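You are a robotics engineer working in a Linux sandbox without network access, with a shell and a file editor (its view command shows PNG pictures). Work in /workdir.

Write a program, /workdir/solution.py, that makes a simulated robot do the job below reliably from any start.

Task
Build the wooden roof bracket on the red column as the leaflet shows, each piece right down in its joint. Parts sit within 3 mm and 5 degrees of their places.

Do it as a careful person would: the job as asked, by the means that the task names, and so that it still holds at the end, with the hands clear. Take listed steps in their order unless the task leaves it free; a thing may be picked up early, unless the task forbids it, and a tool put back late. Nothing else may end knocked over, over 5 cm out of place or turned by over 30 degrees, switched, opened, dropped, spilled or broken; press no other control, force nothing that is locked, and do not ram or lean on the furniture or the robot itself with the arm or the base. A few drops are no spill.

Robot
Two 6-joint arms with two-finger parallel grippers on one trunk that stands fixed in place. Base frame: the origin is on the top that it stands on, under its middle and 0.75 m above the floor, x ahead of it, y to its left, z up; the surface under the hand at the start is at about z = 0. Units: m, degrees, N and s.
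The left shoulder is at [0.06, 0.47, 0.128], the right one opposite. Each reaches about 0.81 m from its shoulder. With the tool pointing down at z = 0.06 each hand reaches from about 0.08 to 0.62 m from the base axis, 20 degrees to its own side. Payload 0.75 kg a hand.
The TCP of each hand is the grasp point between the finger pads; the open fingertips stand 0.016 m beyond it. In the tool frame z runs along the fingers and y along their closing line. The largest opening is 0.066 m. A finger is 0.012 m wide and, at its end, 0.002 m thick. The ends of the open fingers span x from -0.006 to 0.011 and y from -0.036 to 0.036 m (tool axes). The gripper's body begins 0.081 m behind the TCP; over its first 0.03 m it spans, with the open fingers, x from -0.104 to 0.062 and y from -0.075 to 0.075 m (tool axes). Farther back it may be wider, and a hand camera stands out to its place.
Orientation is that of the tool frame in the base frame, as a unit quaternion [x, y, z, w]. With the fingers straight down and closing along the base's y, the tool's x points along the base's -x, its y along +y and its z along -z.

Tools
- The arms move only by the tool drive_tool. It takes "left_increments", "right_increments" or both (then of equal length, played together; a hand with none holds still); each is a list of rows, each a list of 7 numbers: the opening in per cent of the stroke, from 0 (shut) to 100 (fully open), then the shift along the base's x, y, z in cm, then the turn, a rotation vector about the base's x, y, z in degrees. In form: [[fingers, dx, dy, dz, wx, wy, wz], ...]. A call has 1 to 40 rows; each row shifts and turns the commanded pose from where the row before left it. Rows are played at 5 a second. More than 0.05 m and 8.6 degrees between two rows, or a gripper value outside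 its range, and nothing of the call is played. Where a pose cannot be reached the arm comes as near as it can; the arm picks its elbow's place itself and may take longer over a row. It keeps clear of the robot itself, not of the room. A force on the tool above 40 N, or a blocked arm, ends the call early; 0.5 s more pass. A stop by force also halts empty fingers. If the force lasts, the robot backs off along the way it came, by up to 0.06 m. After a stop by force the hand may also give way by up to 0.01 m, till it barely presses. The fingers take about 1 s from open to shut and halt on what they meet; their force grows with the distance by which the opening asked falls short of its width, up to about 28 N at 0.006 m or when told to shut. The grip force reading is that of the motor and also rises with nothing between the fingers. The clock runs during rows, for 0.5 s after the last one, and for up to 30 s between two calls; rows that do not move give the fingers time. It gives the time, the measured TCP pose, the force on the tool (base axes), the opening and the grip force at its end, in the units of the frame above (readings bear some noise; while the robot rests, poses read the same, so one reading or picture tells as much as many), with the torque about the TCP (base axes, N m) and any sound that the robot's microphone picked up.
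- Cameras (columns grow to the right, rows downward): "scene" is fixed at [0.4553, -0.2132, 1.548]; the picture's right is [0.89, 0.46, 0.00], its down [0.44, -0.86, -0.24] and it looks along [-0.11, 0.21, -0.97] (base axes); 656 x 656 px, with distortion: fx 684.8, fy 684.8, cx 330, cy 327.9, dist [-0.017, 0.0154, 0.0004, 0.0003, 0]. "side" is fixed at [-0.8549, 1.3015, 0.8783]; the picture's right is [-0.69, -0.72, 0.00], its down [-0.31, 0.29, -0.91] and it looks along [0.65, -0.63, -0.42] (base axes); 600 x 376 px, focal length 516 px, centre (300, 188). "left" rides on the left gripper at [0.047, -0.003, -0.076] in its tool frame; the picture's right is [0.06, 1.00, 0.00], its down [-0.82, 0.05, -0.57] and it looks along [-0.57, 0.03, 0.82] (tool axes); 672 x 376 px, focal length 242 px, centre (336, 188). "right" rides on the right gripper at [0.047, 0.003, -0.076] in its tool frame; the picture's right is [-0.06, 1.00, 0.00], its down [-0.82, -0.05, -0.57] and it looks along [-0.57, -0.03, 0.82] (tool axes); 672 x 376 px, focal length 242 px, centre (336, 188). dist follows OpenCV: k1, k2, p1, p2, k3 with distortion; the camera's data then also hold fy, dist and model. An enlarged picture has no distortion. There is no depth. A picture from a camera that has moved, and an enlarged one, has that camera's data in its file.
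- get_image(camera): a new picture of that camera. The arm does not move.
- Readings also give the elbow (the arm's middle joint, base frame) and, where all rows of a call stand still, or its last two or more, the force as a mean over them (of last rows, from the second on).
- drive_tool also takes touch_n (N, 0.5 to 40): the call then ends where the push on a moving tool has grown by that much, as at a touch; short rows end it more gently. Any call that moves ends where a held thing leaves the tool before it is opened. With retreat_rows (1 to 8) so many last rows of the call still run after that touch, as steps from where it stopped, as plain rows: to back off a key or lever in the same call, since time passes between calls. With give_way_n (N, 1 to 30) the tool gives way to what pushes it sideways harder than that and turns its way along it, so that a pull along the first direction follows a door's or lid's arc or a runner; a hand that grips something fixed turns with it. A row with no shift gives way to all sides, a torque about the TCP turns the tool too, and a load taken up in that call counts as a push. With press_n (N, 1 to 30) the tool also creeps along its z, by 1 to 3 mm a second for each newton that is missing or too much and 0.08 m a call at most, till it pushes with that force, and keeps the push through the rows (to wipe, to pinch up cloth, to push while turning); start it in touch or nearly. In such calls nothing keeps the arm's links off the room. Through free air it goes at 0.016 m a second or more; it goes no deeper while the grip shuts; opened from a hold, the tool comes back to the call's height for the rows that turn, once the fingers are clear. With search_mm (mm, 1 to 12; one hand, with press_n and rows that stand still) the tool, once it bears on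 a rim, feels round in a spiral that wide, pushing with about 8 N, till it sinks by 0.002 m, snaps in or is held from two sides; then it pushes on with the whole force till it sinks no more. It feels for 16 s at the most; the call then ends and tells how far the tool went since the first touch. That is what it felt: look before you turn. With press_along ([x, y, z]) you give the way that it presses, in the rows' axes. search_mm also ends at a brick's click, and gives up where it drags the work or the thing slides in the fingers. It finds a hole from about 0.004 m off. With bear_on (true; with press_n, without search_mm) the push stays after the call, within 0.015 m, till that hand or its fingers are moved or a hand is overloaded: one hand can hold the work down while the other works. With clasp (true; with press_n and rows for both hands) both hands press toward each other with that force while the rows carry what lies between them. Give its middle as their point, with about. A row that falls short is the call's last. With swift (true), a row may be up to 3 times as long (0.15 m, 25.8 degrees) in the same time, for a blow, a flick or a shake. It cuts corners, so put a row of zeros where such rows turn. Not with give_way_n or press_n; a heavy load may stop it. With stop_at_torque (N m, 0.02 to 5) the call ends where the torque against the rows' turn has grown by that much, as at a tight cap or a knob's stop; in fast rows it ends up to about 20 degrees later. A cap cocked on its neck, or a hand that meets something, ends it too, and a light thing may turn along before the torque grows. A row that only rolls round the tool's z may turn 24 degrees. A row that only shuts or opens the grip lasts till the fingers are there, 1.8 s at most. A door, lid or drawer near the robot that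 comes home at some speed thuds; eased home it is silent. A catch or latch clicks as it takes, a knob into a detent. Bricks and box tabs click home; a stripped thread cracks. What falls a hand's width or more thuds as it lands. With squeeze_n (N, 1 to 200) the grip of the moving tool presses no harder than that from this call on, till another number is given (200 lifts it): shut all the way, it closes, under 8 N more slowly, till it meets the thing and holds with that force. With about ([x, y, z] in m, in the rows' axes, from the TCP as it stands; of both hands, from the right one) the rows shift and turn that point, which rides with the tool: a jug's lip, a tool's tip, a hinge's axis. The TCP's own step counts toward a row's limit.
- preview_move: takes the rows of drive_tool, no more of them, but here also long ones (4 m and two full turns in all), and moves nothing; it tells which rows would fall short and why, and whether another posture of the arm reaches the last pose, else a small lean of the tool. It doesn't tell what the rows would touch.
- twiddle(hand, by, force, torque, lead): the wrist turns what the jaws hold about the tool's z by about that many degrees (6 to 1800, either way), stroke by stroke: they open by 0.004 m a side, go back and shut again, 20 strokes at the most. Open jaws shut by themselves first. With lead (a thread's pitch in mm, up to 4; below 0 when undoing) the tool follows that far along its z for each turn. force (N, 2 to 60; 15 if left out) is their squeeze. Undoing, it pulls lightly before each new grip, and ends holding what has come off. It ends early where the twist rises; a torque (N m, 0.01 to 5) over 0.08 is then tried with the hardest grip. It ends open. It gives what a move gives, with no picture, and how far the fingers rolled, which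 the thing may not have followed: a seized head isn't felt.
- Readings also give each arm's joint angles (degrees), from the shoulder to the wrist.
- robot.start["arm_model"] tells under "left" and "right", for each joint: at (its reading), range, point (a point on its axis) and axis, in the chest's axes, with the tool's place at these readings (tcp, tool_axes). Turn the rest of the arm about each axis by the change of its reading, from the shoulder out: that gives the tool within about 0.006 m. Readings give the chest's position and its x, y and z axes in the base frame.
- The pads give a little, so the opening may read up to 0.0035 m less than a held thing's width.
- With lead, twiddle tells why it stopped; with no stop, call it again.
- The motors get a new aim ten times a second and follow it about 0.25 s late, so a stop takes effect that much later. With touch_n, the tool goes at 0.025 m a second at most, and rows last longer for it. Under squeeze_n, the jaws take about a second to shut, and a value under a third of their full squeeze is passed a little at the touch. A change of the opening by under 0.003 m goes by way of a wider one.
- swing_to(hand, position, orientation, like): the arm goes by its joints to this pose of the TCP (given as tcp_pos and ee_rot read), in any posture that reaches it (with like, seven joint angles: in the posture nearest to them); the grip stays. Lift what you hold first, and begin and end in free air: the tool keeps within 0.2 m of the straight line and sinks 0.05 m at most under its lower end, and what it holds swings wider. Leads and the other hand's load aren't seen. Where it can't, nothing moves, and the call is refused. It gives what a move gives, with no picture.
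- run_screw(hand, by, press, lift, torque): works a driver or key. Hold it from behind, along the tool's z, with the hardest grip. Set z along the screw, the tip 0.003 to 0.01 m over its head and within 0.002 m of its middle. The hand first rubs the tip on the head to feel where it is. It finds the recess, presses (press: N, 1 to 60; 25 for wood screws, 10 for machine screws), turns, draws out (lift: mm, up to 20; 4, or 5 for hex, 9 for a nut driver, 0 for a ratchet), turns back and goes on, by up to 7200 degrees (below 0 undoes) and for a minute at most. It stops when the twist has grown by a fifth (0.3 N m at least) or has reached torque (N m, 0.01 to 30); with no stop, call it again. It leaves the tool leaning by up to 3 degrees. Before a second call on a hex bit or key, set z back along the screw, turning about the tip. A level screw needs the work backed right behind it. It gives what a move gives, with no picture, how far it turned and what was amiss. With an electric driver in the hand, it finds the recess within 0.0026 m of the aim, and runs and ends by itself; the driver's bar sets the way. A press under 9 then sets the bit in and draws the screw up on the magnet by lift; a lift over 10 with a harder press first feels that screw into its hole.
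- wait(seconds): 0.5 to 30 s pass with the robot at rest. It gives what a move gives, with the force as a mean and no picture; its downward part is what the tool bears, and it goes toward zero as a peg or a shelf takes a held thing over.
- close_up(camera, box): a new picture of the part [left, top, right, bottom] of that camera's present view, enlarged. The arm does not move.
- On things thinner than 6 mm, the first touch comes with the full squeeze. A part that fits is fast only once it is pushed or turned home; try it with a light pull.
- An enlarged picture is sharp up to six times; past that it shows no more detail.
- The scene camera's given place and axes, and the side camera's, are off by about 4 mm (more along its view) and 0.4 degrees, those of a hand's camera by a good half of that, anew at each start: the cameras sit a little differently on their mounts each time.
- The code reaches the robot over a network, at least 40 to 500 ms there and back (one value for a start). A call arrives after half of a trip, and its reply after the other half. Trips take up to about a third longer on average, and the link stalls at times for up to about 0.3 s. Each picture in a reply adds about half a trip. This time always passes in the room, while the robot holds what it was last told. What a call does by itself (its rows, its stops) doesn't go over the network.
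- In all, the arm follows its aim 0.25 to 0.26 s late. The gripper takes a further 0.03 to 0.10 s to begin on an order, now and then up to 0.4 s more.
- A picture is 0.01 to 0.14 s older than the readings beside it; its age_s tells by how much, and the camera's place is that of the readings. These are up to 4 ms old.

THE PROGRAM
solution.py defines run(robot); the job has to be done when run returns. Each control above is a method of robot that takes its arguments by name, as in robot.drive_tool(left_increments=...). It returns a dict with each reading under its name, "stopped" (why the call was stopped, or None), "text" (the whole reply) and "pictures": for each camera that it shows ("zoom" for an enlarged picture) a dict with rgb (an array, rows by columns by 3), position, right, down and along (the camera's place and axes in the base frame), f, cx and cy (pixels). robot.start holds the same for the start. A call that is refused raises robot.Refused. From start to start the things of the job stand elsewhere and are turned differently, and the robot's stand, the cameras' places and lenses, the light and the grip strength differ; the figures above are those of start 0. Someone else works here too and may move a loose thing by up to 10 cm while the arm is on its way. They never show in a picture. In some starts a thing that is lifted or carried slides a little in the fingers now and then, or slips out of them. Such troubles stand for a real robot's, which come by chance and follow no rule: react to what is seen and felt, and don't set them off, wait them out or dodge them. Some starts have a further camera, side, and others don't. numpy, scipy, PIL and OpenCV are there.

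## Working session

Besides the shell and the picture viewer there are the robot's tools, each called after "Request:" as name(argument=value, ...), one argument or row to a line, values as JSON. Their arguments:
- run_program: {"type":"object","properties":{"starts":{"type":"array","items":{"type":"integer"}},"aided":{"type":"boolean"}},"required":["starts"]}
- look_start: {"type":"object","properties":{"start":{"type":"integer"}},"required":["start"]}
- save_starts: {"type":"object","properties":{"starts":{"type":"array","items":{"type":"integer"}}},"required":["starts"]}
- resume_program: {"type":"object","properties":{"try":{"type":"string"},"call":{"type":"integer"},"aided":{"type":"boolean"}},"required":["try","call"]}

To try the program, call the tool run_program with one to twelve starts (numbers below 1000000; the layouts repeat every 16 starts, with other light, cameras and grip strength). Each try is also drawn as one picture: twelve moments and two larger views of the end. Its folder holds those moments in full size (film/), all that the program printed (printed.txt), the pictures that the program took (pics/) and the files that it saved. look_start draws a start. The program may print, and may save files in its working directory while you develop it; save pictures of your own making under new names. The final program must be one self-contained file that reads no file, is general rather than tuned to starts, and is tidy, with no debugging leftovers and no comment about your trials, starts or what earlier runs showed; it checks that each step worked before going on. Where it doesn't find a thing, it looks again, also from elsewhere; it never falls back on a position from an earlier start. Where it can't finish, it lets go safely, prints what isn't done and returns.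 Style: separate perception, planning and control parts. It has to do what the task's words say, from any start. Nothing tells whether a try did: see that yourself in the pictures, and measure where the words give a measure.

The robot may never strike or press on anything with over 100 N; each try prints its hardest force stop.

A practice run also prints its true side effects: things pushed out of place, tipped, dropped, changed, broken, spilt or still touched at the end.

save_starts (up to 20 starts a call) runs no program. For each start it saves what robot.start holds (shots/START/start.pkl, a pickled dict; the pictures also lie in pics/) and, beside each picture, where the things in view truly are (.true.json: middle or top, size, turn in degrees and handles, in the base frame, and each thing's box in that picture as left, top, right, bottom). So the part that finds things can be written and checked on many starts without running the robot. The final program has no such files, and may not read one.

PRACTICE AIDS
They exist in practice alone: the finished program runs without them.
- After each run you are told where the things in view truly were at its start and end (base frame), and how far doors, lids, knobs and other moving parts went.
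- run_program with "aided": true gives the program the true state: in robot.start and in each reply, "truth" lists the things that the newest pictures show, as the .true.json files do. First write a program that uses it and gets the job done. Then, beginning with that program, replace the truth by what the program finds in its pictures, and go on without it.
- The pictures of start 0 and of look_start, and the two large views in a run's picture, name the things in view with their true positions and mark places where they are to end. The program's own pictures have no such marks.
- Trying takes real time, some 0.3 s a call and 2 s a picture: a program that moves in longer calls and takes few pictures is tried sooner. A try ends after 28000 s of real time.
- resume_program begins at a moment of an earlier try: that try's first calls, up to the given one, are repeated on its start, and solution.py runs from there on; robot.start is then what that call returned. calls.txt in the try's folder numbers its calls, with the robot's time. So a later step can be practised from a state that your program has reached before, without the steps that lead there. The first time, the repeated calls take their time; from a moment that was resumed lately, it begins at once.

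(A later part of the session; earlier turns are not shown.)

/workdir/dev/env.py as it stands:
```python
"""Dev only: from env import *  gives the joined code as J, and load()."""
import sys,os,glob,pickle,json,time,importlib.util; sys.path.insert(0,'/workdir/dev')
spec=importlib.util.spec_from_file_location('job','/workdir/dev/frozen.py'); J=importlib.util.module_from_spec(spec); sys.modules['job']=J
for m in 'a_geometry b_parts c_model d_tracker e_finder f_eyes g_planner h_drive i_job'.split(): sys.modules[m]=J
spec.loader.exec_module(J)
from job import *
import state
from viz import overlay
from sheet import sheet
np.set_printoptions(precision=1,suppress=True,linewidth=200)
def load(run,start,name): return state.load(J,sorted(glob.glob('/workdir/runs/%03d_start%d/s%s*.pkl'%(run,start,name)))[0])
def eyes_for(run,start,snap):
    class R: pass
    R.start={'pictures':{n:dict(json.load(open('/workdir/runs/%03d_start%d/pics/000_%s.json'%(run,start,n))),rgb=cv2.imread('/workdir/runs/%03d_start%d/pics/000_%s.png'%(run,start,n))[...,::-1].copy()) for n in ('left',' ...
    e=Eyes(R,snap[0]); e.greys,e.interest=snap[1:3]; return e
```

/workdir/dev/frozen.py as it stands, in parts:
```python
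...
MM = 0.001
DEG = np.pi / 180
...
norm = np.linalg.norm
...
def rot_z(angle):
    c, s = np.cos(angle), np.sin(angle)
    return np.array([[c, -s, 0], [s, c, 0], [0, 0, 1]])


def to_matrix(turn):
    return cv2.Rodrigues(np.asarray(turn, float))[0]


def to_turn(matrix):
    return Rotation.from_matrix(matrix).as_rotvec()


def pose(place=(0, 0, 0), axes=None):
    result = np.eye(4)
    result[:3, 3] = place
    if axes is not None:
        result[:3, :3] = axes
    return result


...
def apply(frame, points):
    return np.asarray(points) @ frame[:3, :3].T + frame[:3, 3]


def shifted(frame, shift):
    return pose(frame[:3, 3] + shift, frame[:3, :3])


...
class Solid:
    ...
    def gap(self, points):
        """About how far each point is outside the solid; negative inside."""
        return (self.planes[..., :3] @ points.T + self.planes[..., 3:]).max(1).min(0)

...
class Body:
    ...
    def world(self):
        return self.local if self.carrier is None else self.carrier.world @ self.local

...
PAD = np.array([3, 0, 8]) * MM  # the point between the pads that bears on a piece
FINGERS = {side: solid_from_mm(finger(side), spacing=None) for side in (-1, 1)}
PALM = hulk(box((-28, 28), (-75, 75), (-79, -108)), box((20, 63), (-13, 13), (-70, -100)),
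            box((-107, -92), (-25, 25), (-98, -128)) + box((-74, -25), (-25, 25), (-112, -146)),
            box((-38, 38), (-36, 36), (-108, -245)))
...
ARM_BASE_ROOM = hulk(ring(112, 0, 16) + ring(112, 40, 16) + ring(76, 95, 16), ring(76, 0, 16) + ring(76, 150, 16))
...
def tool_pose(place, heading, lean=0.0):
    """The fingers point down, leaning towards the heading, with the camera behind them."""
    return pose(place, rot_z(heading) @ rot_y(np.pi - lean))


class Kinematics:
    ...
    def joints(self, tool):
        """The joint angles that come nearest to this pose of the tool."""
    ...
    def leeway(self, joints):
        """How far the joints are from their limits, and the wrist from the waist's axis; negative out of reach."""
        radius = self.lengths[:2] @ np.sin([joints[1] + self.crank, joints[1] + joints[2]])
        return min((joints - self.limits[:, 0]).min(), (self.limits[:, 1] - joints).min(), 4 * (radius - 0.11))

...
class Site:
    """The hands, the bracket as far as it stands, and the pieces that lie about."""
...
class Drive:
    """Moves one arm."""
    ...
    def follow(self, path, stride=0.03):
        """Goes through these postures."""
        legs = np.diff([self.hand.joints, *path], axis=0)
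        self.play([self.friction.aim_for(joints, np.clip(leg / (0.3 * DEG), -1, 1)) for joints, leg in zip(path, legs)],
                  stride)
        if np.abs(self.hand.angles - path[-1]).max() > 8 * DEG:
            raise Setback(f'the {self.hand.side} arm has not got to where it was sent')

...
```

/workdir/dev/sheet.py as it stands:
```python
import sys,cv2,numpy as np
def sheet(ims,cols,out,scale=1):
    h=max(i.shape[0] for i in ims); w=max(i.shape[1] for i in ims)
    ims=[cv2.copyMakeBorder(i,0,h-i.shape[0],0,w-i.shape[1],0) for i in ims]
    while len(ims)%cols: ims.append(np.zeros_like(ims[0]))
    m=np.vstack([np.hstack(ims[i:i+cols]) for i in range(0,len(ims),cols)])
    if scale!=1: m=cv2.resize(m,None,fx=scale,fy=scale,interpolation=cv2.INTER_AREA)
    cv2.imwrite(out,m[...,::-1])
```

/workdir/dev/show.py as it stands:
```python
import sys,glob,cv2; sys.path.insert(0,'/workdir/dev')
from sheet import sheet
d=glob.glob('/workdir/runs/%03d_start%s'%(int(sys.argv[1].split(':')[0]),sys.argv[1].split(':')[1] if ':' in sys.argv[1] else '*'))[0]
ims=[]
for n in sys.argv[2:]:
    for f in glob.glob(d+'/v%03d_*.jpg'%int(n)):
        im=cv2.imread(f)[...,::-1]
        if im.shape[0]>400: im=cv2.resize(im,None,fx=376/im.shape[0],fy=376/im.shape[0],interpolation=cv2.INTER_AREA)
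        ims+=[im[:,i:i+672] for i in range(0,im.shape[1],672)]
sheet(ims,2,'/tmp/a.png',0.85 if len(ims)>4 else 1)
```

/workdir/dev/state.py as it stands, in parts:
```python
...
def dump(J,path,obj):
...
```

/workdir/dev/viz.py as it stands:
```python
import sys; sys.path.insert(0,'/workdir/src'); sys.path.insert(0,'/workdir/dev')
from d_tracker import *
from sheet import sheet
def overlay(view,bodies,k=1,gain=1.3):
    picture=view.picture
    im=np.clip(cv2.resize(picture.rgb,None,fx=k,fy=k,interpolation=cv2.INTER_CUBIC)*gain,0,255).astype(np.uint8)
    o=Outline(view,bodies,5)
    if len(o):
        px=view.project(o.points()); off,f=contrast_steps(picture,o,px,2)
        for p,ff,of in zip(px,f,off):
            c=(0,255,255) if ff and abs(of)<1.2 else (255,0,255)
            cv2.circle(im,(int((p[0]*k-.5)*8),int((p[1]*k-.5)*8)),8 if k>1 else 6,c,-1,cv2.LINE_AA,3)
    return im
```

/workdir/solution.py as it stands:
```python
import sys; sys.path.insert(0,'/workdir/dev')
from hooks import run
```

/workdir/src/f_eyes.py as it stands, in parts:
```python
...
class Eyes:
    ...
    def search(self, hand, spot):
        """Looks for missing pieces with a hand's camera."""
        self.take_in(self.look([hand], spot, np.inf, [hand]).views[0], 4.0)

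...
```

```bash
cd /workdir; sed -n 278,290p runs/030_start3/log.txt | cut -c1-330; python3 dev/show.py 030:3 136 137 138 135
```

```text
c500 PICK right small block [159.1 -534. 10. ] cost 28.2 tool z [15.8 -5.3 -54.8] pad [0. 0. 11.5] manner 4 t 736
c501 travel right off [0.1 -0.2 1. ]
c502 v136 F r d[-13 12 -1] t[-1 -2 1] loose 0.91
c504 v137 loose 0.92
c508 TEXT right joints allow a turn about the tool's z of: [20.0, -30.0] | stops so far: 1, the hardest at 40 N | stopped in row 1 (right hand): the force on the tool passed its limit at 40 N (the readings are from after the stop); the commanded pose is now the measured one
c508 SETBACK the right arm was stopped: stopped in row 1 (right hand): the force on the tool passed its limit at 40 N (the readings are from after the stop); the commanded pose is now the measured one
c509 PICK right small block [162.8 -537.4 10.2] cost 18.3 tool z [15.8 -5.3 -54.8] pad [0. 0. 11.5] manner 2 t 753
c510 travel right off [-0. -1.7 -0.4]
c511 v138 F FAILED r d[-13 12 -1] t[-1 -2 1] loose 0.19
c511 SETBACK the small block is not where it was
c513 travel right off [0.5 0.9 0.9]
c516 v139 FOUND 1 missing {'small block': 1, 'green beam': 1} tilted []
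c517 travel right off [1.3 -0.4 1.6]
```

View /tmp/a.png

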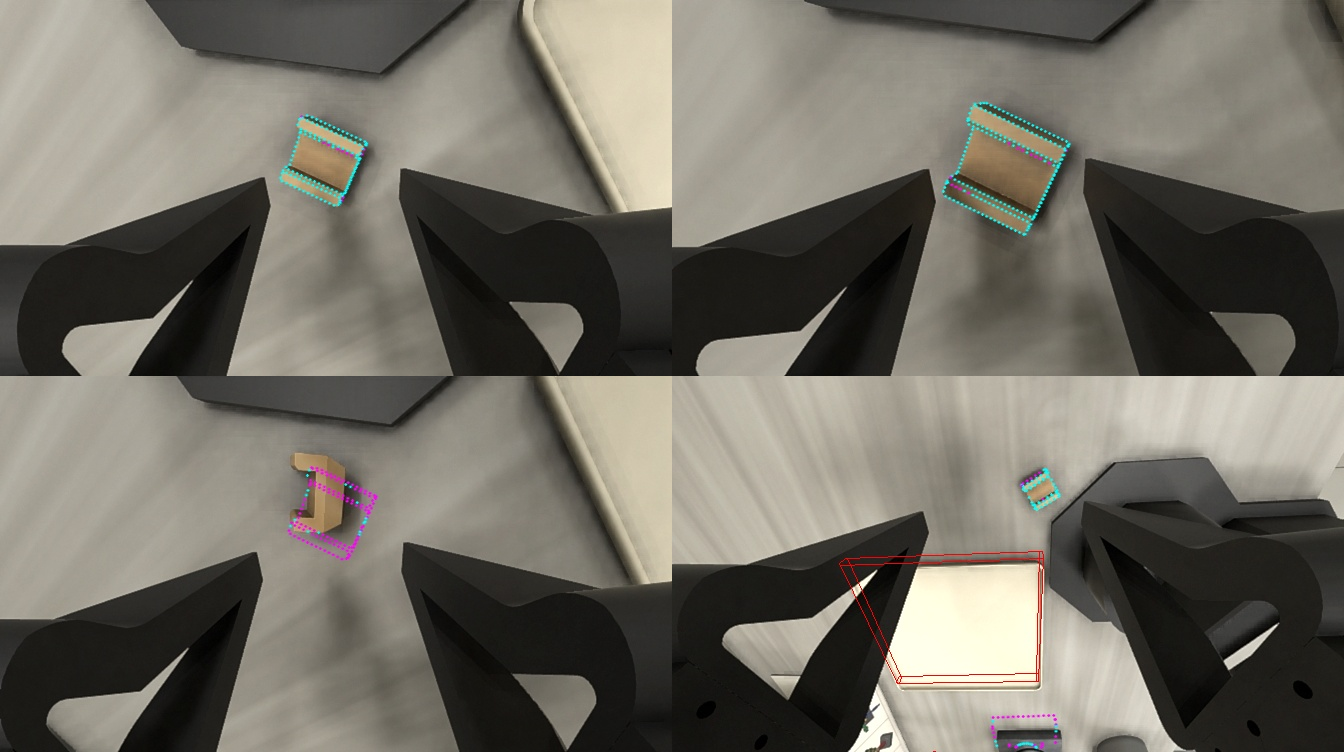

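```bash
cd /workdir; for s in 14 6 15; do echo == $s; grep -n -B7 -A5 "SETBACK" runs/030_start$s/log.txt | grep -v "settle\|travel" | cut -d- -f2- | cut -c1-175; done; grep -c MOVED runs/030_start*/log.txt
```

```text
== 14
c223 sink 1 True 0.3
c225 v46 held 0.85 built 0.60 ERR [0.2 0.1 1.5 -0.6 2.3 -0.7] L[0.3 -1.7 0.2]
c225 sink 0 True 0.0
c229 v47 built 0.89 SEAT [-0.7 -0. 0.2 0.2 0. -0.2] 0.95 each 84/126 155/171 249/273 309/355 313/326 L[0.1 -0.3 -0. ]
c229 PICK right small block [243.4 -120.8 10. ] cost 2.9 tool z [19.6 0. -53.8] pad [0. 0. 13.5] manner 0 t 325
c231 v48 F FAILED r d[-3 -7 -2] t[0 0 1] loose 0.00 built 0.63 L[0.1 -0.3 -0. ]
99:c231 SETBACK the small block is not where it was
c231 PICK left small block [ 69.1 -127.5 10. ] cost 3.2 tool z [ 9.9 0. -56.4] pad [0. 0. 13.5] manner 0 t 331
c233 v49 F l d[-10 -11 3] t[0 -3 1] loose 0.98 built 0.00 L[0.1 -0.3 -0. ]
c235 v50 loose 0.98 built 0.00 L[0.1 -0.3 -0. ]
-
c490 v116 built 0.93 SEAT [0. -0. 0.2 0. -0.8 0.2] 0.89 each 78/78 22/22 1/1 60/60 19/19 88/92 67/71 44/47 210/247 241/245 44/49 319/355 L[-0.1 0.1 0.3]
c490 PICK right small block [146.2 -372.8 10. ] cost 19.0 tool z [-0. -23.3 -52.3] pad [0. 0. 11.5] manner 3 t 713
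c492 v117 F r d[-2 -6 1] t[1 -1 1] loose 0.94
c494 v118 loose 0.98
c496 TEXT right joints allow a turn about the tool's z of: [180.0, -170.0] | stops so far: 1, the hardest at 45 N | stopped in row 7 (right hand): the force on the tool passed
246:c496 SETBACK the right arm was stopped: stopped in row 7 (right hand): the force on the tool passed its limit at 45 N (the readings are from after the stop); the commanded
c497 PICK right small block [146.2 -372.7 10.2] cost 19.9 tool z [-0. -23.3 -52.3] pad [0. 0. 11.5] manner 3 t 729
c499 v119 F r d[-2 -6 1] t[1 -1 1] loose 0.93
c501 v120 loose 0.97
c505 v121 inhand 0.97 pad [0.1 -2. 14. ] axis z [-0.6 25.1 -51.5] w 26.9
-
c605 sink 1 True -1.4
c605 sink 0 True 0.6
c609 v143 built 0.92 SEAT [-0.6 0.8 0.2 1.6 -0. 0.1] 0.90 each 41/42 70/81 33/43 57/58 81/88 69/77 54/55 86/96 157/186 231/231 83/94 47/50 173/184 232/247 447/495 L[-0.1 -0.1 
c609 PICK left blue beam [291.8 313.2 13.5] cost 3.5 tool z [ 9.9 0. -56.4] pad [-28. 0. 12.] manner 0 t 918
c611 v144 F l d[-10 -9 -1] t[1 -1 0] loose 0.97
c613 v145 loose 0.97
301:c616 SETBACK the blue beam has slipped out
c628 v146 FOUND 1 missing {} tilted []
c628 PICK left blue beam [276.6 309.2 15. ] cost 3.5 tool z [ 9.9 0. -56.4] pad [-28. 0. 12.] manner 0 t 952
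== 6
c76 sink 0 True -0.4
c80 v23 built 0.90 SEAT [0.2 0.5 0.1 0.8 0.1 -0. ] 0.83 each 115/119 331/346 359/428 L[-0.2 -0.1 -0.2]
c80 PICK left short blue arm [373.1 233.8 18. ] cost 4.2 tool z [ 9.9 0. -56.4] pad [-43. 0. 12.] manner 0 t 124
c82 v24 F l d[13 12 1] t[-1 2 -1] loose 0.92 built 0.48 L[-0.2 -0.1 -0.2]
c84 v25 loose 0.95 built 0.36 L[-0.2 -0.1 -0.2]
52:c90 SETBACK the short blue arm has slipped out
c102 v26 FOUND 13 missing {} tilted []
c102 PICK left short blue arm [365.2 236.7 18. ] cost 4.0 tool z [ 9.9 0. -56.4] pad [-43. 0. 12.] manner 0 t 158
-
c495 sink 2 True -1.2
c497 v110 held 0.84 built 0.93 ERR [0. -0.2 1.2 -0.3 -0.6 -0.4] L[0.6 -0.5 0.5]
c497 sink 0 True -0.3
c501 v111 built 0.95 SEAT [-0.3 0.1 -0.2 -0.2 -0.3 -0.4] 0.93 each 101/105 58/61 10/12 41/41 83/93 3/3 38/38 35/36 227/241 165/167 315/337 L[-0. -0.1 0.6]
c501 PICK right small block [391.1 -331.3 14. ] cost 3.6 tool z [19.6 0. -53.8] pad [0. 0. 13.5] manner 0 t 594
c503 v112 F FAILED r d[14 -1 0] t[1 0 -4] loose 0.28
234:c503 SETBACK the small block is not where it was
c503 PICK right small block [616.4 -311.3 10. ] cost 6.5 tool z [-0. -23.3 -52.3] pad [0. 0. 11.5] manner 0 t 602
c505 v113 F r d[15 3 -4] t[2 -1 -3] loose 0.96
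c507 v114 loose 0.98
c511 v115 inhand 0.91 pad [-0.1 3. 11.8] axis z [-0.3 22. -52.9] w 27.5
-
c537 v119 held 0.92 built 0.87 ERR [0.8 0.2 3.3 1.8 0.2 0.3] L[-0.1 0.2 -0.4]
c538 sink 1 True -1.8
c542 v120 built 0.92 SEAT [0.5 0.1 0.2 -0.1 -0.4 0.1] 0.97 each 63/84 143/170 52/54 91/100 0/0 127/139 121/127 21/23 208/230 333/347 52/58 296/301 L[0.1 0.2 -0.1]
c542 PICK right small block [222. -488.8 10. ] cost 8.8 tool z [-0. -23.3 -52.3] pad [0. 0. 11.5] manner 1 t 653
c544 v121 F r d[14 0 6] t[1 -2 -4] loose 0.94
c546 v122 loose 0.96
254:c546 SETBACK there is no room for the fingers beside the small block
c547 PICK right small block [221.5 -489.4 10.8] cost 12.7 tool z [-20.8 -10.6 -52.3] pad [0. -0. 13.5] manner 2 t 663
c549 v123 F r d[11 3 2] t[2 1 -4] loose 0.95
c551 v124 loose 0.98
-
c756 v164 inhand 0.96 pad [56.7 -0.2 13.3] axis z [37. 0.1 -43.8] w 15.0
c756 FIT left 15 blue beam [312.7 -21.8 174. ] cost 1.5
c758 v165 F FAILED l d[14 9 -2] t[-3 1 -1] held 0.96 built 0.00 ERR [5.7 -4.2 52. 2.5 -1.8 0.3] L[-0.3 0.2 0.2]
c759 v166 inhand 0.96 pad [-57.2 0.1 13.1] axis z [-36.7 -0. -44. ] w 15.0
c760 v167 F FAILED l d[14 9 -2] t[-3 1 -1] held 0.96 built 0.00 ERR [5.8 -4.2 52. 2.4 -1.5 0.3] L[-0.3 0.2 0.2]
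347:c761 SETBACK the bracket is not where it was
c772 v168 FOUND 0 missing {} tilted []
c772 FIT left 15 blue beam [320.3 -16.2 174. ] cost 2.8
== 15
c590 v127 inhand 0.85 pad [0. 1.1 10.8] axis z [-0. -36.5 -44.2] w 27.1
c590 FIT right 13 small block [257.7 173.7 161.5] cost 2.8
c593 v128 F r d[1 0 1] t[0 1 3] held 0.73 MOVED [-0.1 -0. 0.9 -3. 0.1 -0.5] built 0.93 ERR [-0.3 1.8 47.8 -6.1 -2.3 1.2] L[-0.6 -0.1 -0.8]
272:c593 SETBACK the small block has shifted in the fingers
c593 PUT right
c595 v129 F r d[-3 0 2] t[-1 0 2] held 0.81 built 0.00 ERR [ 52.2 221.9 -112.1 -1.5 -2.1 95. ] L[-0.6 -0.1 -0.8]
c603 sink 7 False 4.6
c605 down at [118.3 -3.8 10. ]
runs/030_start10/log.txt:0
runs/030_start11/log.txt:2
runs/030_start14/log.txt:0
runs/030_start15/log.txt:6
runs/030_start3/log.txt:1
runs/030_start4/log.txt:1
runs/030_start6/log.txt:3
runs/030_start9/log.txt:2
```

```bash
cd /workdir; python3 dev/show.py 030:6 165 167; grep -h MOVED runs/030_start*/log.txt | cut -c1-150; cat > dev/stats.py <<'E'
"""python3 dev/stats.py 030: calls, looks and tries for each insertion."""
import sys,glob,re
for f in sorted(glob.glob('/workdir/runs/%s_start*/log.txt'%sys.argv[1])):
    out=[]; cur=None
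    for l in open(f):
        w=l.split()
        if len(w)<2 or not re.match(r'c\d+$',w[0]): continue
        c=int(w[0][1:])
        if w[1] in('PICK','PUT','FIT','END'):
            if cur: out.append('%s%s:%d/%d%s'%(cur[1][0].upper(),cur[2],c-cur[0],cur[3],'!'*cur[4])); cur=None
            if w[1]=='FIT': cur=[c,w[2],w[3],0,0]
        elif cur and 'ERR' in l: cur[3]+=1
        elif cur and w[1]=='sink' and w[3]=='False': cur[4]+=1
    print(f.split('/')[3][4:],' '.join(out))
E
python3 dev/stats.py 030
```

```text
c210 v51 F held 0.90 MOVED [-0.6 0. -0.4 0.2 2.7 -0.1] r d[-4 17 3] t[1 -2 1] built 0.94 ERR [1. -0.3 15.5 -1.2 4. -0.4] L[-0.1 -0.2 -0.8]
c364 v88 F held 0.93 MOVED [6.5 0.3 0.8 0.5 0.9 -0. ] r d[-6 17 -7] t[0 2 1] built 0.94 ERR [6.6 -3.2 33. 1.6 2.1 -0.2] L[-0.1 0. -1.4]
c292 v65 F r d[2 -2 2] t[-1 1 3] held 0.72 MOVED [-0.1 -0.1 1. -4. 0.1 -0.7] built 0.91 ERR [-0.3 -0.5 46.4 -6.7 -2. 0.4] L[0.3 -0.2 -0.1]
c296 v66 F held 0.91 MOVED [-0.1 0.1 -1.1 3.6 0.5 0. ] l d[-4 -4 8] t[3 -4 1] built 0.87 ERR [1.7 1.4 10.9 2.9 0.4 -0. ] L[0.1 -0.2 -0.3]
c398 v85 F held 0.81 MOVED [5.5 0.3 0.7 0.7 1. -0.1] r d[-3 0 0] t[-1 0 3] built 0.90 ERR [5.1 -5.2 32. 1.5 1.9 0.2] L[-0.1 -0.2 -0.2]
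c593 v128 F r d[1 0 1] t[0 1 3] held 0.73 MOVED [-0.1 -0. 0.9 -3. 0.1 -0.5] built 0.93 ERR [-0.3 1.8 47.8 -6.1 -2.3 1.2] L[-0.6 -0.1 -0.8]
c657 v143 F held 0.93 MOVED [4.1 0.2 0.4 0.6 0.7 -0. ] r d[-3 -3 3] t[-1 -1 1] built 0.93 ERR [4.9 3. 18.5 -0.3 1.2 -0.2] L[0.1 -0. 0.4]
c691 v151 F held 0.88 MOVED [5.3 0.2 0.8 0.4 0.4 -0. ] r d[-2 -3 -1] t[-1 0 3] built 0.90 ERR [8.3 -2.9 34. 1.5 2.2 0.2] L[0.1 -0.5 0.4]
c295 v83 F l d[-10 4 4] t[2 2 -1] held 0.97 MOVED [-0.2 -0.1 -3.7 0.2 -4.1 0.4] built 0.95 ERR [1.6 1.6 56.3 4.6 -6.1 -1. ] L[-0.2 0.2 1. ]
c450 v99 F held 0.86 MOVED [3.7 -0.1 0.4 -0.4 0.5 0. ] l d[7 -1 2] t[-2 0 5] built 0.91 ERR [5.5 0.9 31.6 -1.6 1.8 0.2] L[0.3 0.2 -0.5]
c162 v40 F r d[10 -4 -4] t[0 2 -4] held 0.86 MOVED [0.1 -0. -2.8 -0.1 0.1 0.5] built 0.90 ERR [-3.2 6.4 36.4 -3.2 1.4 -0.1] L[0.6 -0.5 0.5]
c365 v87 F held 0.93 MOVED [2.8 0. 0.5 -0. 0.3 -0. ] r d[5 -3 -6] t[-1 2 -4] built 0.93 ERR [2.2 -1.7 30.6 1. 0.4 0.2] L[-0.2 -0.4 -0.1]
c797 v173 held 0.95 MOVED [0.9 0.1 -2.9 0.3 2.5 -0. ] built 0.91 ERR [-0.8 -1.6 23.5 -0.2 2.2 0. ] L[-0.1 0.1 0.1]
c80 v19 F l d[1 -7 -1] t[0 1 4] held 0.94 MOVED [0.4 0.2 -2.1 0.3 -2.6 -0.1] built 0.97 ERR [0.2 2.1 45. -2.1 0.4 -1. ] L[-0.2 0.2 0.2]
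c568 v136 F l d[0 -8 0] t[-1 -1 3] held 0.94 MOVED [2.4 -0. -2.6 -0. -1.9 -0.1] built 0.97 ERR [0.6 -1.1 56.2 4.4 1.9 0.1] L[-0.2 -0.1 0.5]
start10 R1:20/4 L2:36/5 L3:1/0 L3:0/0 L3:0/0 L3:0/0 L3:0/0 L3:0/0 L3:0/0 L3:0/0
start11 L1:36/7 L2:22/5 L3:44/8 L4:44/9 L5:43/5 L6:22/4 L7:17/4 L8:18/4 L9:35/7 R10:48/6 L11:18/4 L12:23/4 L13:28/4 L14:1/0 L14:0/0 L14:0/0 L14:0/0 L14:0/0 L14:0/0 L14:0/0 L14:0/0
start14 R1:80/13 L2:20/4 L3:59/8 R4:24/5 L5:20/5 R6:18/4 R7:17/4 L8:21/4 L9:35/7 R10:32/7 L11:52/9 R12:36/4 R13:27/4 L14:25/4 L15:50/9
start15 L1:66/10 L2:20/4 L3:37/7 L4:33/6 L5:27/4 L6:21/5 R7:64/7 L8:21/4 L9:47/8 R10:20/4 L11:28/4 L12:22/4 R13:3/1 L13:28/5 L14:24/4 L15:47/8
start3 R1:24/4 L2:26/5 L3:32/6 R4:22/5 R5:24/7 R6:19/4 R7:19/4 L8:19/4 L9:38/7 R10:25/4 L11:50/11 L11:22/5 R12:40/4
start4 R1:40/7 L2:29/5 R3:33/6 R4:85/15 R5:36/7 R6:17/4 R7:24/4 L8:39/5 R9:33/6 R10:122/22 R10:27/6 R11:97/16 R12:41/6 R13:76/12 L14:20/4 R15:37/8
start6 R1:25/4 L2:18/4 L3:40/6 R4:18/4 R5:45/8 R6:18/4 R7:32/5 L8:42/5 L9:69/10 R10:64/11 R11:31/4 R12:109/16 R13:24/4 L14:39/6 L15:16/2 L15:45/8
start9 R1:23/4 L2:33/5! L3:32/6 L4:22/4 L5:25/4 L6:18/4 L7:19/4 L8:21/4 L9:38/6 R10:27/5 L11:18/4 R12:75/10 R13:21/4 L14:24/5 L15:40/6
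```

View /tmp/a.png

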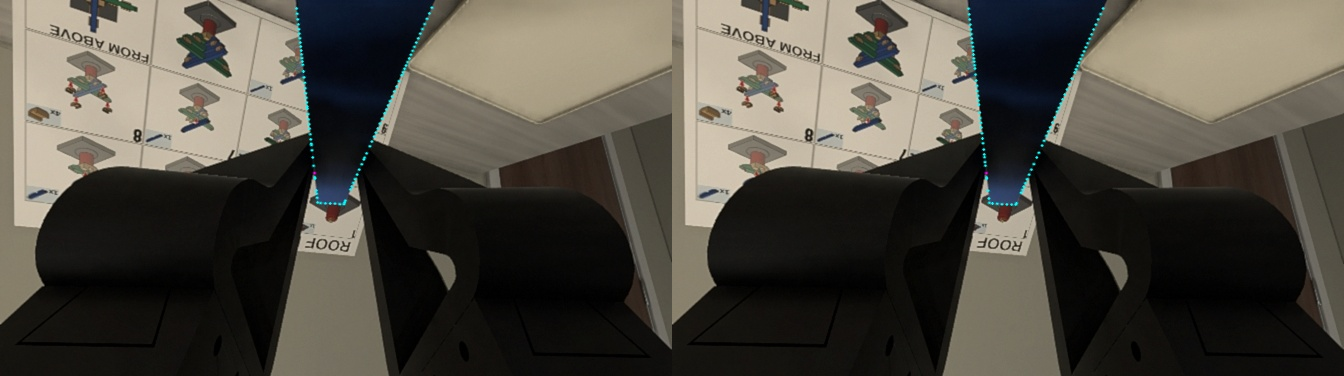

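```bash
cd /workdir; awk '/FIT right 10/{f=1} /FIT right 11/{exit} f' runs/030_start4/log.txt | cut -c1-130 | sed 's/ L\[.*//' | head -56; awk '/FIT right 12/{f=1} /FIT right 13/{exit} f' runs/030_start6/log.txt | cut -c1-130 | sed 's/ L\[.*//' | head -36
```

```text
c485 FIT right 10 small block [354.4 -135.6 162.4] cost 0.8
c486 travel right off [1.8 -0.9 1.7]
c487 v108 F r d[7 -8 -2] t[-1 1 0] held 0.87 built 0.93 ERR [-5.3 1.4 41.1 -2.5 -3.7 -0.8]
c491 v109 F held 0.86 l d[5 -5 -2] t[-2 2 4] built 0.90 ERR [-1.3 -0.3 15.1 -1.8 -0.8 0.1]
c493 settle 2 True [0.7 0.3 0.6 0.5 0.3 -0. ]
c495 v110 held 0.85 built 0.91 ERR [0.8 0.3 8.3 -0.8 -1. -0.4]
c498 settle 3 True [0.4 0. -0.3 0.3 0.5 0. ]
c500 v111 held 0.86 built 0.89 ERR [0.7 0.3 9.4 -0.9 -0.8 -0. ]
c502 settle 2 True [0.1 0.2 -0.4 0.4 0.4 -0. ]
c504 v112 held 0.84 built 0.89 ERR [1. -0. 9.3 -1. -0.6 -0. ]
c506 settle 2 True [0.4 -0.7 -0. 0.4 0.2 -0. ]
c508 v113 held 0.87 built 0.91 ERR [0.9 0.5 9. -0.8 -0.7 -0.1]
c520 settle 12 True [-0.6 0.3 0. 0.9 -0.1 0.2]
c522 v114 held 0.87 built 0.91 ERR [1.2 -0.1 8.6 -1.6 -0.1 -0.3]
c534 settle 12 False [-0.2 -0.4 -0. 1.1 -0.8 -0. ]
c536 v115 held 0.86 built 0.90 ERR [0.7 0.4 9. -1.4 0.7 0. ]
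c539 v116 held 0.88 built 0.85 ERR [1.7 2.1 17.9 -1.3 -0.7 0.2]
c543 settle 4 True [-0.3 0.7 -0.7 0.1 -0.2 -0.1]
c545 v117 held 0.87 built 0.86 ERR [1.4 -0.1 9.9 -0.6 -0. 0.3]
c548 settle 3 True [-0.6 0.7 -0.4 0.1 -0.2 0.2]
c550 v118 held 0.85 built 0.91 ERR [1.7 -0.2 9.1 -0.4 -0.2 -0.2]
c554 settle 4 True [0.9 -0.2 0.2 -0.1 -0.4 0.1]
c556 v119 held 0.85 built 0.93 ERR [0.7 0.5 8.4 -0.3 0. -0.3]
c557 settle 1 True [0.1 0.3 0.4 0. -0.2 0.2]
c559 v120 held 0.83 built 0.92 ERR [0.7 0.4 7.9 -0.2 0.3 -0.2]
c564 settle 5 True [-0.5 0.1 0.3 0.2 -0.3 0.1]
c566 v121 held 0.82 built 0.89 ERR [1. 0.4 8.2 -0.6 -0.1 -0.3]
c571 settle 5 True [-0.3 -0.1 -0.6 0.1 -0.1 0.2]
c573 v122 held 0.85 built 0.85 ERR [1.2 0.6 9.7 -0.4 -0.3 -0.2]
c575 settle 2 True [-0.3 -0.7 0. 0.2 0.1 0.1]
c577 v123 held 0.83 built 0.89 ERR [1.2 0.5 8.6 -0.5 -0.4 -0.1]
c580 v124 held 0.83 built 0.86 ERR [-0.2 1.6 16.1 -1. -0.9 -0. ]
c583 settle 3 True [-1. -0.3 -0.3 0. 0.4 -0.1]
c585 v125 held 0.84 built 0.91 ERR [0.7 0.3 9.4 -0.6 -0.4 0.2]
c588 settle 3 True [0.5 -0.3 0.6 0.1 -0. -0.2]
c590 v126 held 0.85 built 0.90 ERR [0.5 0.3 7.9 -0.4 -0.5 0.3]
c593 settle 3 True [-0.8 -0.1 -0.4 0. 0.4 -0.2]
c595 v127 held 0.86 built 0.92 ERR [1.1 0.7 8.9 -0.3 -0.8 0.2]
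c600 settle 5 True [0.6 0.1 -0.4 -0.2 0.1 -0.2]
c602 v128 held 0.88 built 0.90 ERR [0. 0.2 9.1 -0.4 -0.2 0.3]
c604 sink 2 True -0.0
c606 v129 held 0.85 built 0.71 ERR [0.5 -0.3 4.6 -0. 1.8 -0.7]
c606 SETBACK the small block does not go into its joint
c607 FIT right 10 small block [356.6 -137.5 158.3] cost 0.9
c608 travel right off [-0.3 0.5 3.5]
c609 v130 F r d[6 -5 1] t[0 -2 0] held 0.92 built 0.86 ERR [-2.8 3.8 41.5 -2.5 -4.6 0.4]
c613 v131 F held 0.84 l d[3 -4 -1] t[-2 1 5] built 0.96 ERR [-1.2 1.2 16.6 -1.6 0.4 -0.4]
c615 settle 2 True [0.7 0.3 -0. 0.2 -1. 0.3]
c617 v132 held 0.86 built 0.88 ERR [0.6 1.7 8.7 -0.7 0.9 -0.3]
c621 settle 4 True [0.5 -0.7 -0.1 -0.1 -0.9 0.2]
c623 v133 held 0.83 built 0.87 ERR [-1.4 1.5 8.7 -0.5 1. -0.2]
c625 settle 2 True [-0.7 0.6 -0. 0.2 -0.8 0.2]
c627 v134 held 0.84 built 0.88 ERR [-0.1 0.9 8.7 -0.7 0.6 -0.1]
c628 sink 1 True -0.4
c630 v135 held 0.83 built 0.90 ERR [0.3 0.1 1.4 -0. 0.8 -0.5]
c630 sink 0 True -0.1
c556 FIT right 12 small block [397.9 7. 161.9] cost 1.3
c557 travel right off [1.7 -0. 2.3]
c558 v126 F r d[12 -2 1] t[-3 1 -4] held 0.79 built 0.83 ERR [0.9 10.4 41.9 1.7 1.5 -2.7]
c562 v127 F held 0.80 l d[24 13 -7] t[-2 1 -2] built 0.91 ERR [1.6 -1.3 17.3 -0.6 1.4 1. ]
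c565 settle 3 True [-0.1 0.3 0. 0.1 -0.6 -0.2]
c567 v128 held 0.73 built 0.91 ERR [-0.3 -1.1 8.1 -0.3 0.4 -0. ]
c578 settle 11 True [0. 0.4 -0.3 0.2 -0.4 0. ]
c580 v129 held 0.78 built 0.90 ERR [-1. -0.9 9.8 -0.4 0.7 -0.3]
c583 settle 3 True [-0.6 0.1 -0.2 0. -0.2 0.1]
c585 v130 held 0.80 built 0.90 ERR [-0.3 -1. 9.3 -0.5 0.4 0.1]
c592 settle 7 True [0.8 0.2 -0.5 0.2 0.2 0.1]
c594 v131 held 0.80 built 0.91 ERR [-1. -1. 9.5 -0.8 -0.1 -0.3]
c602 settle 8 True [-0.3 0.3 0.1 -0.1 0.2 -0.1]
c604 v132 held 0.73 built 0.91 ERR [-0.7 -1.2 9.4 -0.3 0.1 -0. ]
c614 settle 10 True [0.2 -0.3 -0.1 0.6 0.6 -0.2]
c616 v133 held 0.77 built 0.89 ERR [-1. -0.8 9.1 -1. -0.5 0.2]
c622 settle 6 True [-0.1 0.6 0.6 0.7 0.5 -0.2]
c624 v134 held 0.80 built 0.87 ERR [0.1 -1.1 8.1 -1.3 -0.6 0.6]
c627 v135 held 0.76 built 0.91 ERR [1.5 -2.6 14.3 -0.7 0.7 -0.1]
c628 settle 1 True [-0.3 -0.6 0.8 -0.5 -0.5 0.2]
c630 v136 held 0.78 built 0.92 ERR [-0.5 -0.6 7.8 0.4 0.6 -0.4]
c635 settle 5 True [0.1 1. -0.4 -0.4 -0.4 0.3]
c637 v137 held 0.75 built 0.92 ERR [-0.9 -1.4 9.4 0.2 0.7 -0.4]
c641 settle 4 True [0.8 0.6 0.2 -0.5 -0.5 0.2]
c643 v138 held 0.76 built 0.93 ERR [-0.8 -1.4 9. 0.1 0.8 -0.2]
c645 settle 2 True [-0.6 0.2 0.2 -0.5 -0.4 0.1]
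c647 v139 held 0.75 built 0.91 ERR [-0.5 -0.9 9.2 0.3 0.7 -0.1]
c648 settle 1 True [-0. -0.9 0.6 -0.7 -0.5 0.1]
c650 v140 held 0.78 built 0.91 ERR [-0.7 -0.5 8. 0.4 0.7 -0.2]
c651 sink 1 True -1.7
c653 v141 held 0.80 built 0.87 ERR [-0.4 -0.3 1.8 0.7 0.9 -0.4]
c653 sink 0 True 0.3
c657 v142 built 0.90 SEAT [0.2 -0.1 0. -0.2 -0.2 -0. ] 0.95 each 66/84 65/93 44/45 11/12 15/16 12/12 148/150 0/0 39/39 167/195 45/
c659 travel left off [-2.3 -0.3 -2.5]
c661 travel right off [-1. 4.7 2. ]
c665 v143 FOUND 3 missing {} tilted [('small block', 66)]
```

```bash
cd /workdir; sed -n 495,499p runs/030_start4/calls.txt | cut -c1-400; ls runs/030_start4 | grep -v "^s0\|^v[01]" | head; grep -n -A14 "c665 v143" runs/030_start6/log.txt | cut -c1-150; python3 dev/show.py 030:6 143; du -sh runs; df -h /workdir | tail -1
```

```text
495 745.4 s close_up
496 747.0 s drive_tool
497 748.2 s drive_tool
498 749.3 s drive_tool
499 749.9 s close_up
calls.txt
film
film.png
log.txt
pics
printed.txt
solution.py
truth.pkl
v200_look.jpg
v201_inhand.jpg
296:c665 v143 FOUND 3 missing {} tilted [('small block', 66)]
297-c665 PICK right small block [423.6 -324.2 15.6] cost 3.3 tool z [19.6 0. -53.8] pad [0. 0. 13.5] manner 0 t 777
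298-c666 travel right off [0.9 1.8 -1.5]
299-c667 v144 F r d[13 4 -4] t[2 -1 -3] loose 0.91
300-c669 v145 loose 0.90
301-c671 settle 1 True [0.3 -0.3 0.2 -0. -0.1 -0. ]
302-c674 v146 inhand 0.86 pad [-0.7 -0.1 13.4] axis z [19.2 -0.5 -54. ] w 26.8
303-c674 FIT right 13 small block [228.7 -50.1 160.7] cost 0.8
304-c675 travel right off [1.4 2.5 3.7]
305-c676 v147 F r d[13 -3 1] t[2 -1 -4] held 0.85 built 0.96 ERR [2.7 6.6 48. -3.1 3. -0.4] L[-0.3 -0.1 0.9]
306-c680 v148 F held 0.90 l d[12 5 -2] t[3 2 -1] built 0.93 ERR [2.6 2.7 17.1 -1.8 1.4 0.2] L[-0.2 -0.2 0.5]
307-c689 settle 9 True [0.8 -0.5 -0.1 0.7 -0.9 -0.3]
308-c691 v149 held 0.86 built 0.91 ERR [-0. 0.1 9.5 -1.3 1.4 0.4] L[-0.3 -0.2 0.6]
309-c692 sink 1 True -2.3
310-c694 v150 held 0.87 built 0.89 ERR [-0.2 -0.3 0.3 -0.8 0.3 1. ] L[-0.4 0.3 0.2]
3.2G	runs
/dev/vda        252G  4.8G   77G   6% /
```

```bash
cd /workdir; cat > dev/exp_base.py <<'E'
from env import *
def run(robot):
    site=Site(robot.start); h=site.hands[1]; d=Drive(robot,h); K=h.kinematics; base=h.base.world[:3,3]; out=[]
    home=K.joints(tool_pose(base+rot_z(-20*DEG)@(0.26,0,0.16),-20*DEG,-10*DEG))
    d.follow([home])
    for az in (-35,0,20,45):
      for rel,lean,roll in ((0,-24,0),(0,-40,0),(0,-12,0),(-25,-24,0),(25,-24,0),(-45,-24,0),(-65,-12,-15),(65,-12,15),(-65,-12,15),(90,0,25),(90,0,-25)):
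        for z in ((14,40) if az in(-35,) else (14,)):
            def pose_at(r):
                ax=to_matrix(roll*DEG*rot_z((az+rel)*DEG)[:,0])@tool_pose((0,0,0),(az+rel)*DEG,lean*DEG)[:3,:3]
                return pose(base+rot_z(az*DEG)@(r,0,z*MM)-ax@PAD,ax)
            rs=np.arange(0.190,0.100,-0.0025); P=[pose_at(r) for r in rs]
            if K.leeway(K.joints(pose_at(.15)))<-4*DEG: continue
            T=[d.command]+P
            rows=[[70,*(b[:3,3]-a[:3,3])*100,*to_turn(b[:3,:3]@a[:3,:3].T)/DEG] for a,b in zip(T,T[1:])]
            r=robot.preview_move(right_increments=np.array(rows).tolist())
            out.append((az,rel,lean,roll,z,P,r['text']))
    pickle.dump(out,open('out.pkl','wb')); print(len(out)); print(out[0][-1][:900])
E
echo "import sys; sys.path.insert(0,'/workdir/dev')
from exp_base import run" > solution.py
```

```text
(no output)
```

Request:
run_program(
  starts=[3],
  aided=true,
)

```text
start 3: the program ran to its end; ended at 19 s after 51 calls; force stops 0; side effects: none; picture: runs/031_start3/film.png
truly, at the start (base frame, m): model column middle [0.193, -0.005, 0.047], turned 2.0 degrees; large block middle [0.084, -0.277, 0.017], turned 52.0 degrees; short green arm middle [0.296, 0.309, 0.018], turned -3.0 degrees; short blue arm middle [0.219, 0.181, 0.018], turned -13.0 degrees; small block middle [0.34, -0.035, 0.01], turned -6.0 degrees; small block middle [0.542, -0.303, 0.01], turned 20.0 degrees; small block middle [0.414, -0.049, 0.01], turned -7.0 degrees; small block middle [0.353, -0.429, 0.014], turned 24.0 degrees; long green arm middle [0.291, 0.217, 0.018], turned -3.0 degrees; long blue arm middle [0.298, 0.355, 0.018], turned -3.0 degrees; small block middle [0.175, -0.551, 0.01], turned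 -150.0 degrees; small block middle [0.097, -0.132, 0.01], turned -57.0 degrees; small block middle [0.197, -0.148, 0.01], turned -95.0 degrees; small block middle [0.328, -0.087, 0.01], turned 88.0 degrees; green beam middle [0.286, 0.125, 0.015], turned -3.0 degrees; blue beam middle [0.293, 0.263, 0.015], turned -3.0 degrees
truly, at the end (base frame, m): model column middle [0.193, -0.005, 0.047], turned 2.0 degrees; large block middle [0.084, -0.277, 0.017], turned 52.0 degrees; short green arm middle [0.296, 0.309, 0.018], turned -3.0 degrees; short blue arm middle [0.219, 0.181, 0.018], turned -13.0 degrees; small block middle [0.34, -0.035, 0.01], turned -6.0 degrees; small block middle [0.542, -0.303, 0.01], turned 20.0 degrees; small block middle [0.414, -0.049, 0.01], turned -7.0 degrees; small block middle [0.353, -0.429, 0.014], turned 24.0 degrees; long green arm middle [0.291, 0.217, 0.018], turned -3.0 degrees; long blue arm middle [0.298, 0.355, 0.018], turned -3.0 degrees; small block middle [0.175, -0.551, 0.01], turned -150.0 degrees; small block middle [0.097, -0.132, 0.01], turned -57.0 degrees; small block middle [0.197, -0.148, 0.01], turned -95.0 degrees; small block middle [0.328, -0.087, 0.01], turned 88.0 degrees; green beam middle [0.286, 0.125, 0.015], turned -3.0 degrees; blue beam middle [0.293, 0.263, 0.015], turned -3.0 degrees
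50
right hand would fall short: row 33, 34, 35, 36 (row 33: the arm would meet the robot's body; short by 0.004 m and 0.0 degrees; no clear posture reaches the last pose from here)
```

```bash
cd /workdir/dev; cat > /tmp/t.py <<'E'
import sys; sys.path.insert(0,'/workdir/dev')
from env import *
import re
out=pickle.load(open('/workdir/runs/031_start3/out.pkl','rb')); base=np.array([.06,-.47,0])
S=Site(pickle.load(open('/workdir/shots/3/start.pkl','rb'))); K=S.hands[1].kinematics
for az,rel,lean,roll,z,P,text in out:
    m=re.search(r'\(row (\d+): ([^;]*); short by ([\d.]+) m and ([\d.]+)',text)
    if not m: print(az,rel,lean,roll,z,text[:60]); continue
    k=int(m[1])-1; T=P[k]; T=shifted(T,float(m[3])*rot_z(az*DEG)[:,0]) if k else T
    pts=apply(T,np.vstack([s.skin+(0,sg*.0231,0) for sg,s in FINGERS.items()]+[PALM.skin]))-base
    r=norm(pts[:,:2],axis=1); prof=[int(1000*r[(pts[:,2]>a)&(pts[:,2]<b)].min()) if ((pts[:,2]>a)&(pts[:,2]<b)).any() else 0 for a,b in ((0,.02),(.02,.035),(.035,.05),(.05,.065),(.065,.08),(.08,.1),(.1,.13))]
    print(az,rel,lean,roll,z,'r',round(1000*norm((apply(T,PAD)-base)[:2])),m[2][-14:],m[3],m[4],prof,'room %.0f'%(ARM_BASE_ROOM.gap(pts).min()*1000),'lee %.0f'%(K.leeway(K.joints(T))/DEG))
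E
python3 /tmp/t.py
```

```text
-35 0 -24 0 14 r 114 e robot's body 0.004 0.0 [108, 111, 115, 113, 113, 115, 90] room -3 lee 21
-35 0 -24 0 40 r 120 e robot's body 0.005 0.0 [0, 119, 114, 118, 120, 118, 114] room 3 lee 22
-35 0 -40 0 14 r 112 e robot's body 0.005 0.0 [106, 112, 120, 124, 126, 131, 116] room -6 lee 31
-35 0 -40 0 40 r 120 e robot's body 0.005 0.0 [0, 118, 113, 120, 130, 131, 139] room 2 lee 33
-35 0 -12 0 14 r 120 e robot's body 0.005 0.0 [115, 115, 115, 110, 108, 96, 77] room 3 lee 13
-35 0 -12 0 40 r 118 e robot's body 0.003 0.0 [0, 113, 113, 113, 113, 106, 75] room 1 lee 12
-35 -25 -24 0 14 r 128 e robot's body 0.003 0.0 [111, 113, 115, 114, 113, 118, 101] room -0 lee 23
-35 -25 -24 0 40 r 132 e robot's body 0.005 0.0 [0, 122, 116, 118, 118, 117, 122] room 4 lee 24
-35 25 -24 0 14 r 131 e robot's body 0.004 0.0 [115, 116, 118, 118, 116, 122, 105] room 4 lee 24
-35 25 -24 0 40 r 135 e robot's body 0.003 0.0 [0, 125, 119, 121, 121, 120, 125] room 8 lee 25
-35 -45 -24 0 14 r 144 e robot's body 0.004 0.0 [121, 120, 118, 116, 113, 118, 117] room 8 lee 24
-35 -45 -24 0 40 r 145 e robot's body 0.003 0.0 [0, 128, 121, 121, 118, 115, 118] room 12 lee 24
-35 -65 -12 -15 14 r 159 e robot's body 0.004 0.0 [132, 131, 128, 127, 125, 130, 112] room 20 lee 27
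-35 -65 -12 -15 40 r 155 e robot's body 0.003 0.0 [0, 172, 129, 127, 125, 123, 122] room 19 lee 26
-35 65 -12 15 14 r 158 e robot's body 0.003 0.0 [131, 130, 127, 126, 124, 129, 111] room 19 lee 27
-35 65 -12 15 40 r 155 e robot's body 0.003 0.0 [0, 172, 129, 127, 125, 123, 122] room 19 lee 26
-35 -65 -12 15 14 r 187 e robot's body 0.004 0.0 [152, 145, 134, 129, 117, 102, 102] room 17 lee 14
-35 -65 -12 15 40 r 182 e robot's body 0.005 0.0 [0, 158, 146, 135, 125, 123, 98] room 24 lee 13
-35 90 0 25 14 r 152 e robot's body 0.005 0.0 [127, 127, 127, 127, 131, 136, 121] room 17 lee 30
-35 90 0 25 40 r 154 e robot's body 0.004 0.0 [0, 171, 128, 128, 128, 130, 133] room 18 lee 30
0 0 -24 0 14 r 116 e robot's body 0.004 0.0 [110, 114, 117, 116, 115, 118, 93] room 1 lee 21
0 0 -40 0 14 r 115 e robot's body 0.005 0.0 [108, 114, 122, 126, 128, 134, 119] room -1 lee 31
0 0 -12 0 14 r 123 e robot's body 0.003 0.0 [118, 118, 117, 113, 110, 99, 80] room 5 lee 14
0 -25 -24 0 14 r 134 e robot's body 0.004 0.0 [117, 119, 121, 120, 118, 124, 107] room 8 lee 24
0 25 -24 0 14 r 132 e robot's body 0.005 0.0 [116, 117, 119, 118, 117, 122, 106] room 6 lee 24
0 -45 -24 0 14 r 153 e robot's body 0.003 0.0 [130, 129, 127, 125, 122, 127, 125] room 18 lee 26
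0 -65 -12 -15 14 r 154 e robot's body 0.004 0.0 [127, 126, 123, 122, 120, 125, 107] room 15 lee 26
0 65 -12 15 14 r 150 e robot's body 0.005 0.0 [123, 122, 119, 118, 116, 121, 103] room 11 lee 25
0 -65 -12 15 14 r 190 e robot's body 0.004 1.0 [156, 148, 138, 132, 120, 105, 105] room 19 lee 15
0 90 0 25 14 r 145 e robot's body 0.003 0.0 [120, 120, 120, 120, 124, 129, 114] room 8 lee 28
20 0 -24 0 14 r 118 e robot's body 0.003 0.0 [112, 115, 118, 117, 116, 119, 94] room 2 lee 22
20 0 -40 0 14 r 116 e robot's body 0.004 0.0 [110, 116, 124, 128, 130, 135, 120] room -0 lee 32
20 0 -12 0 14 r 123 e robot's body 0.003 0.0 [118, 118, 117, 113, 110, 99, 80] room 6 lee 14
20 -25 -24 0 14 r 125 e robot's body 0.005 0.0 [108, 110, 112, 111, 110, 115, 98] room -1 lee 22
20 25 -24 0 14 r 135 e robot's body 0.005 0.0 [118, 120, 122, 121, 119, 125, 108] room 9 lee 25
20 -45 -24 0 14 r 143 e robot's body 0.003 0.0 [120, 119, 118, 116, 112, 117, 116] room 8 lee 24
20 -65 -12 -15 14 r 155 e robot's body 0.005 0.0 [128, 127, 124, 123, 121, 126, 108] room 16 lee 26
20 65 -12 15 14 r 159 e robot's body 0.004 0.0 [132, 131, 128, 127, 125, 130, 112] room 18 lee 27
20 -65 -12 15 14 r 186 e robot's body 0.003 0.0 [151, 144, 133, 128, 116, 101, 101] room 14 lee 14
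20 90 0 25 14 r 151 e robot's body 0.004 0.0 [126, 126, 126, 126, 130, 135, 120] room 14 lee 30
45 0 -24 0 14 r 120 e robot's body 0.005 0.0 [114, 117, 120, 119, 118, 121, 96] room 4 lee 22
45 0 -40 0 14 r 117 e robot's body 0.005 0.0 [111, 117, 125, 129, 131, 136, 121] room 1 lee 32
45 0 -12 0 14 r 124 e robot's body 0.004 0.0 [119, 119, 118, 114, 111, 100, 81] room 6 lee 14
45 -25 -24 0 14 r 136 e robot's body 0.004 0.0 [120, 121, 123, 122, 121, 126, 110] room 10 lee 25
45 25 -24 0 14 r 129 e robot's body 0.004 0.0 [112, 114, 116, 115, 113, 119, 102] room 3 lee 23
45 -45 -24 0 14 r 154 e robot's body 0.004 0.0 [131, 130, 128, 126, 123, 128, 126] room 19 lee 26
45 -65 -12 -15 14 r 162 e robot's body 0.005 0.0 [136, 134, 132, 131, 129, 133, 116] room 22 lee 28
45 65 -12 15 14 r 157 e robot's body 0.005 0.0 [131, 129, 127, 126, 124, 128, 111] room 18 lee 26
45 -65 -12 15 14 r 190 e robot's body 0.028 2.0 [156, 148, 138, 132, 120, 105, 105] room 19 lee 15
45 90 0 25 14 r 154 e robot's body 0.004 0.0 [128, 128, 128, 129, 132, 138, 122] room 16 lee 30
```

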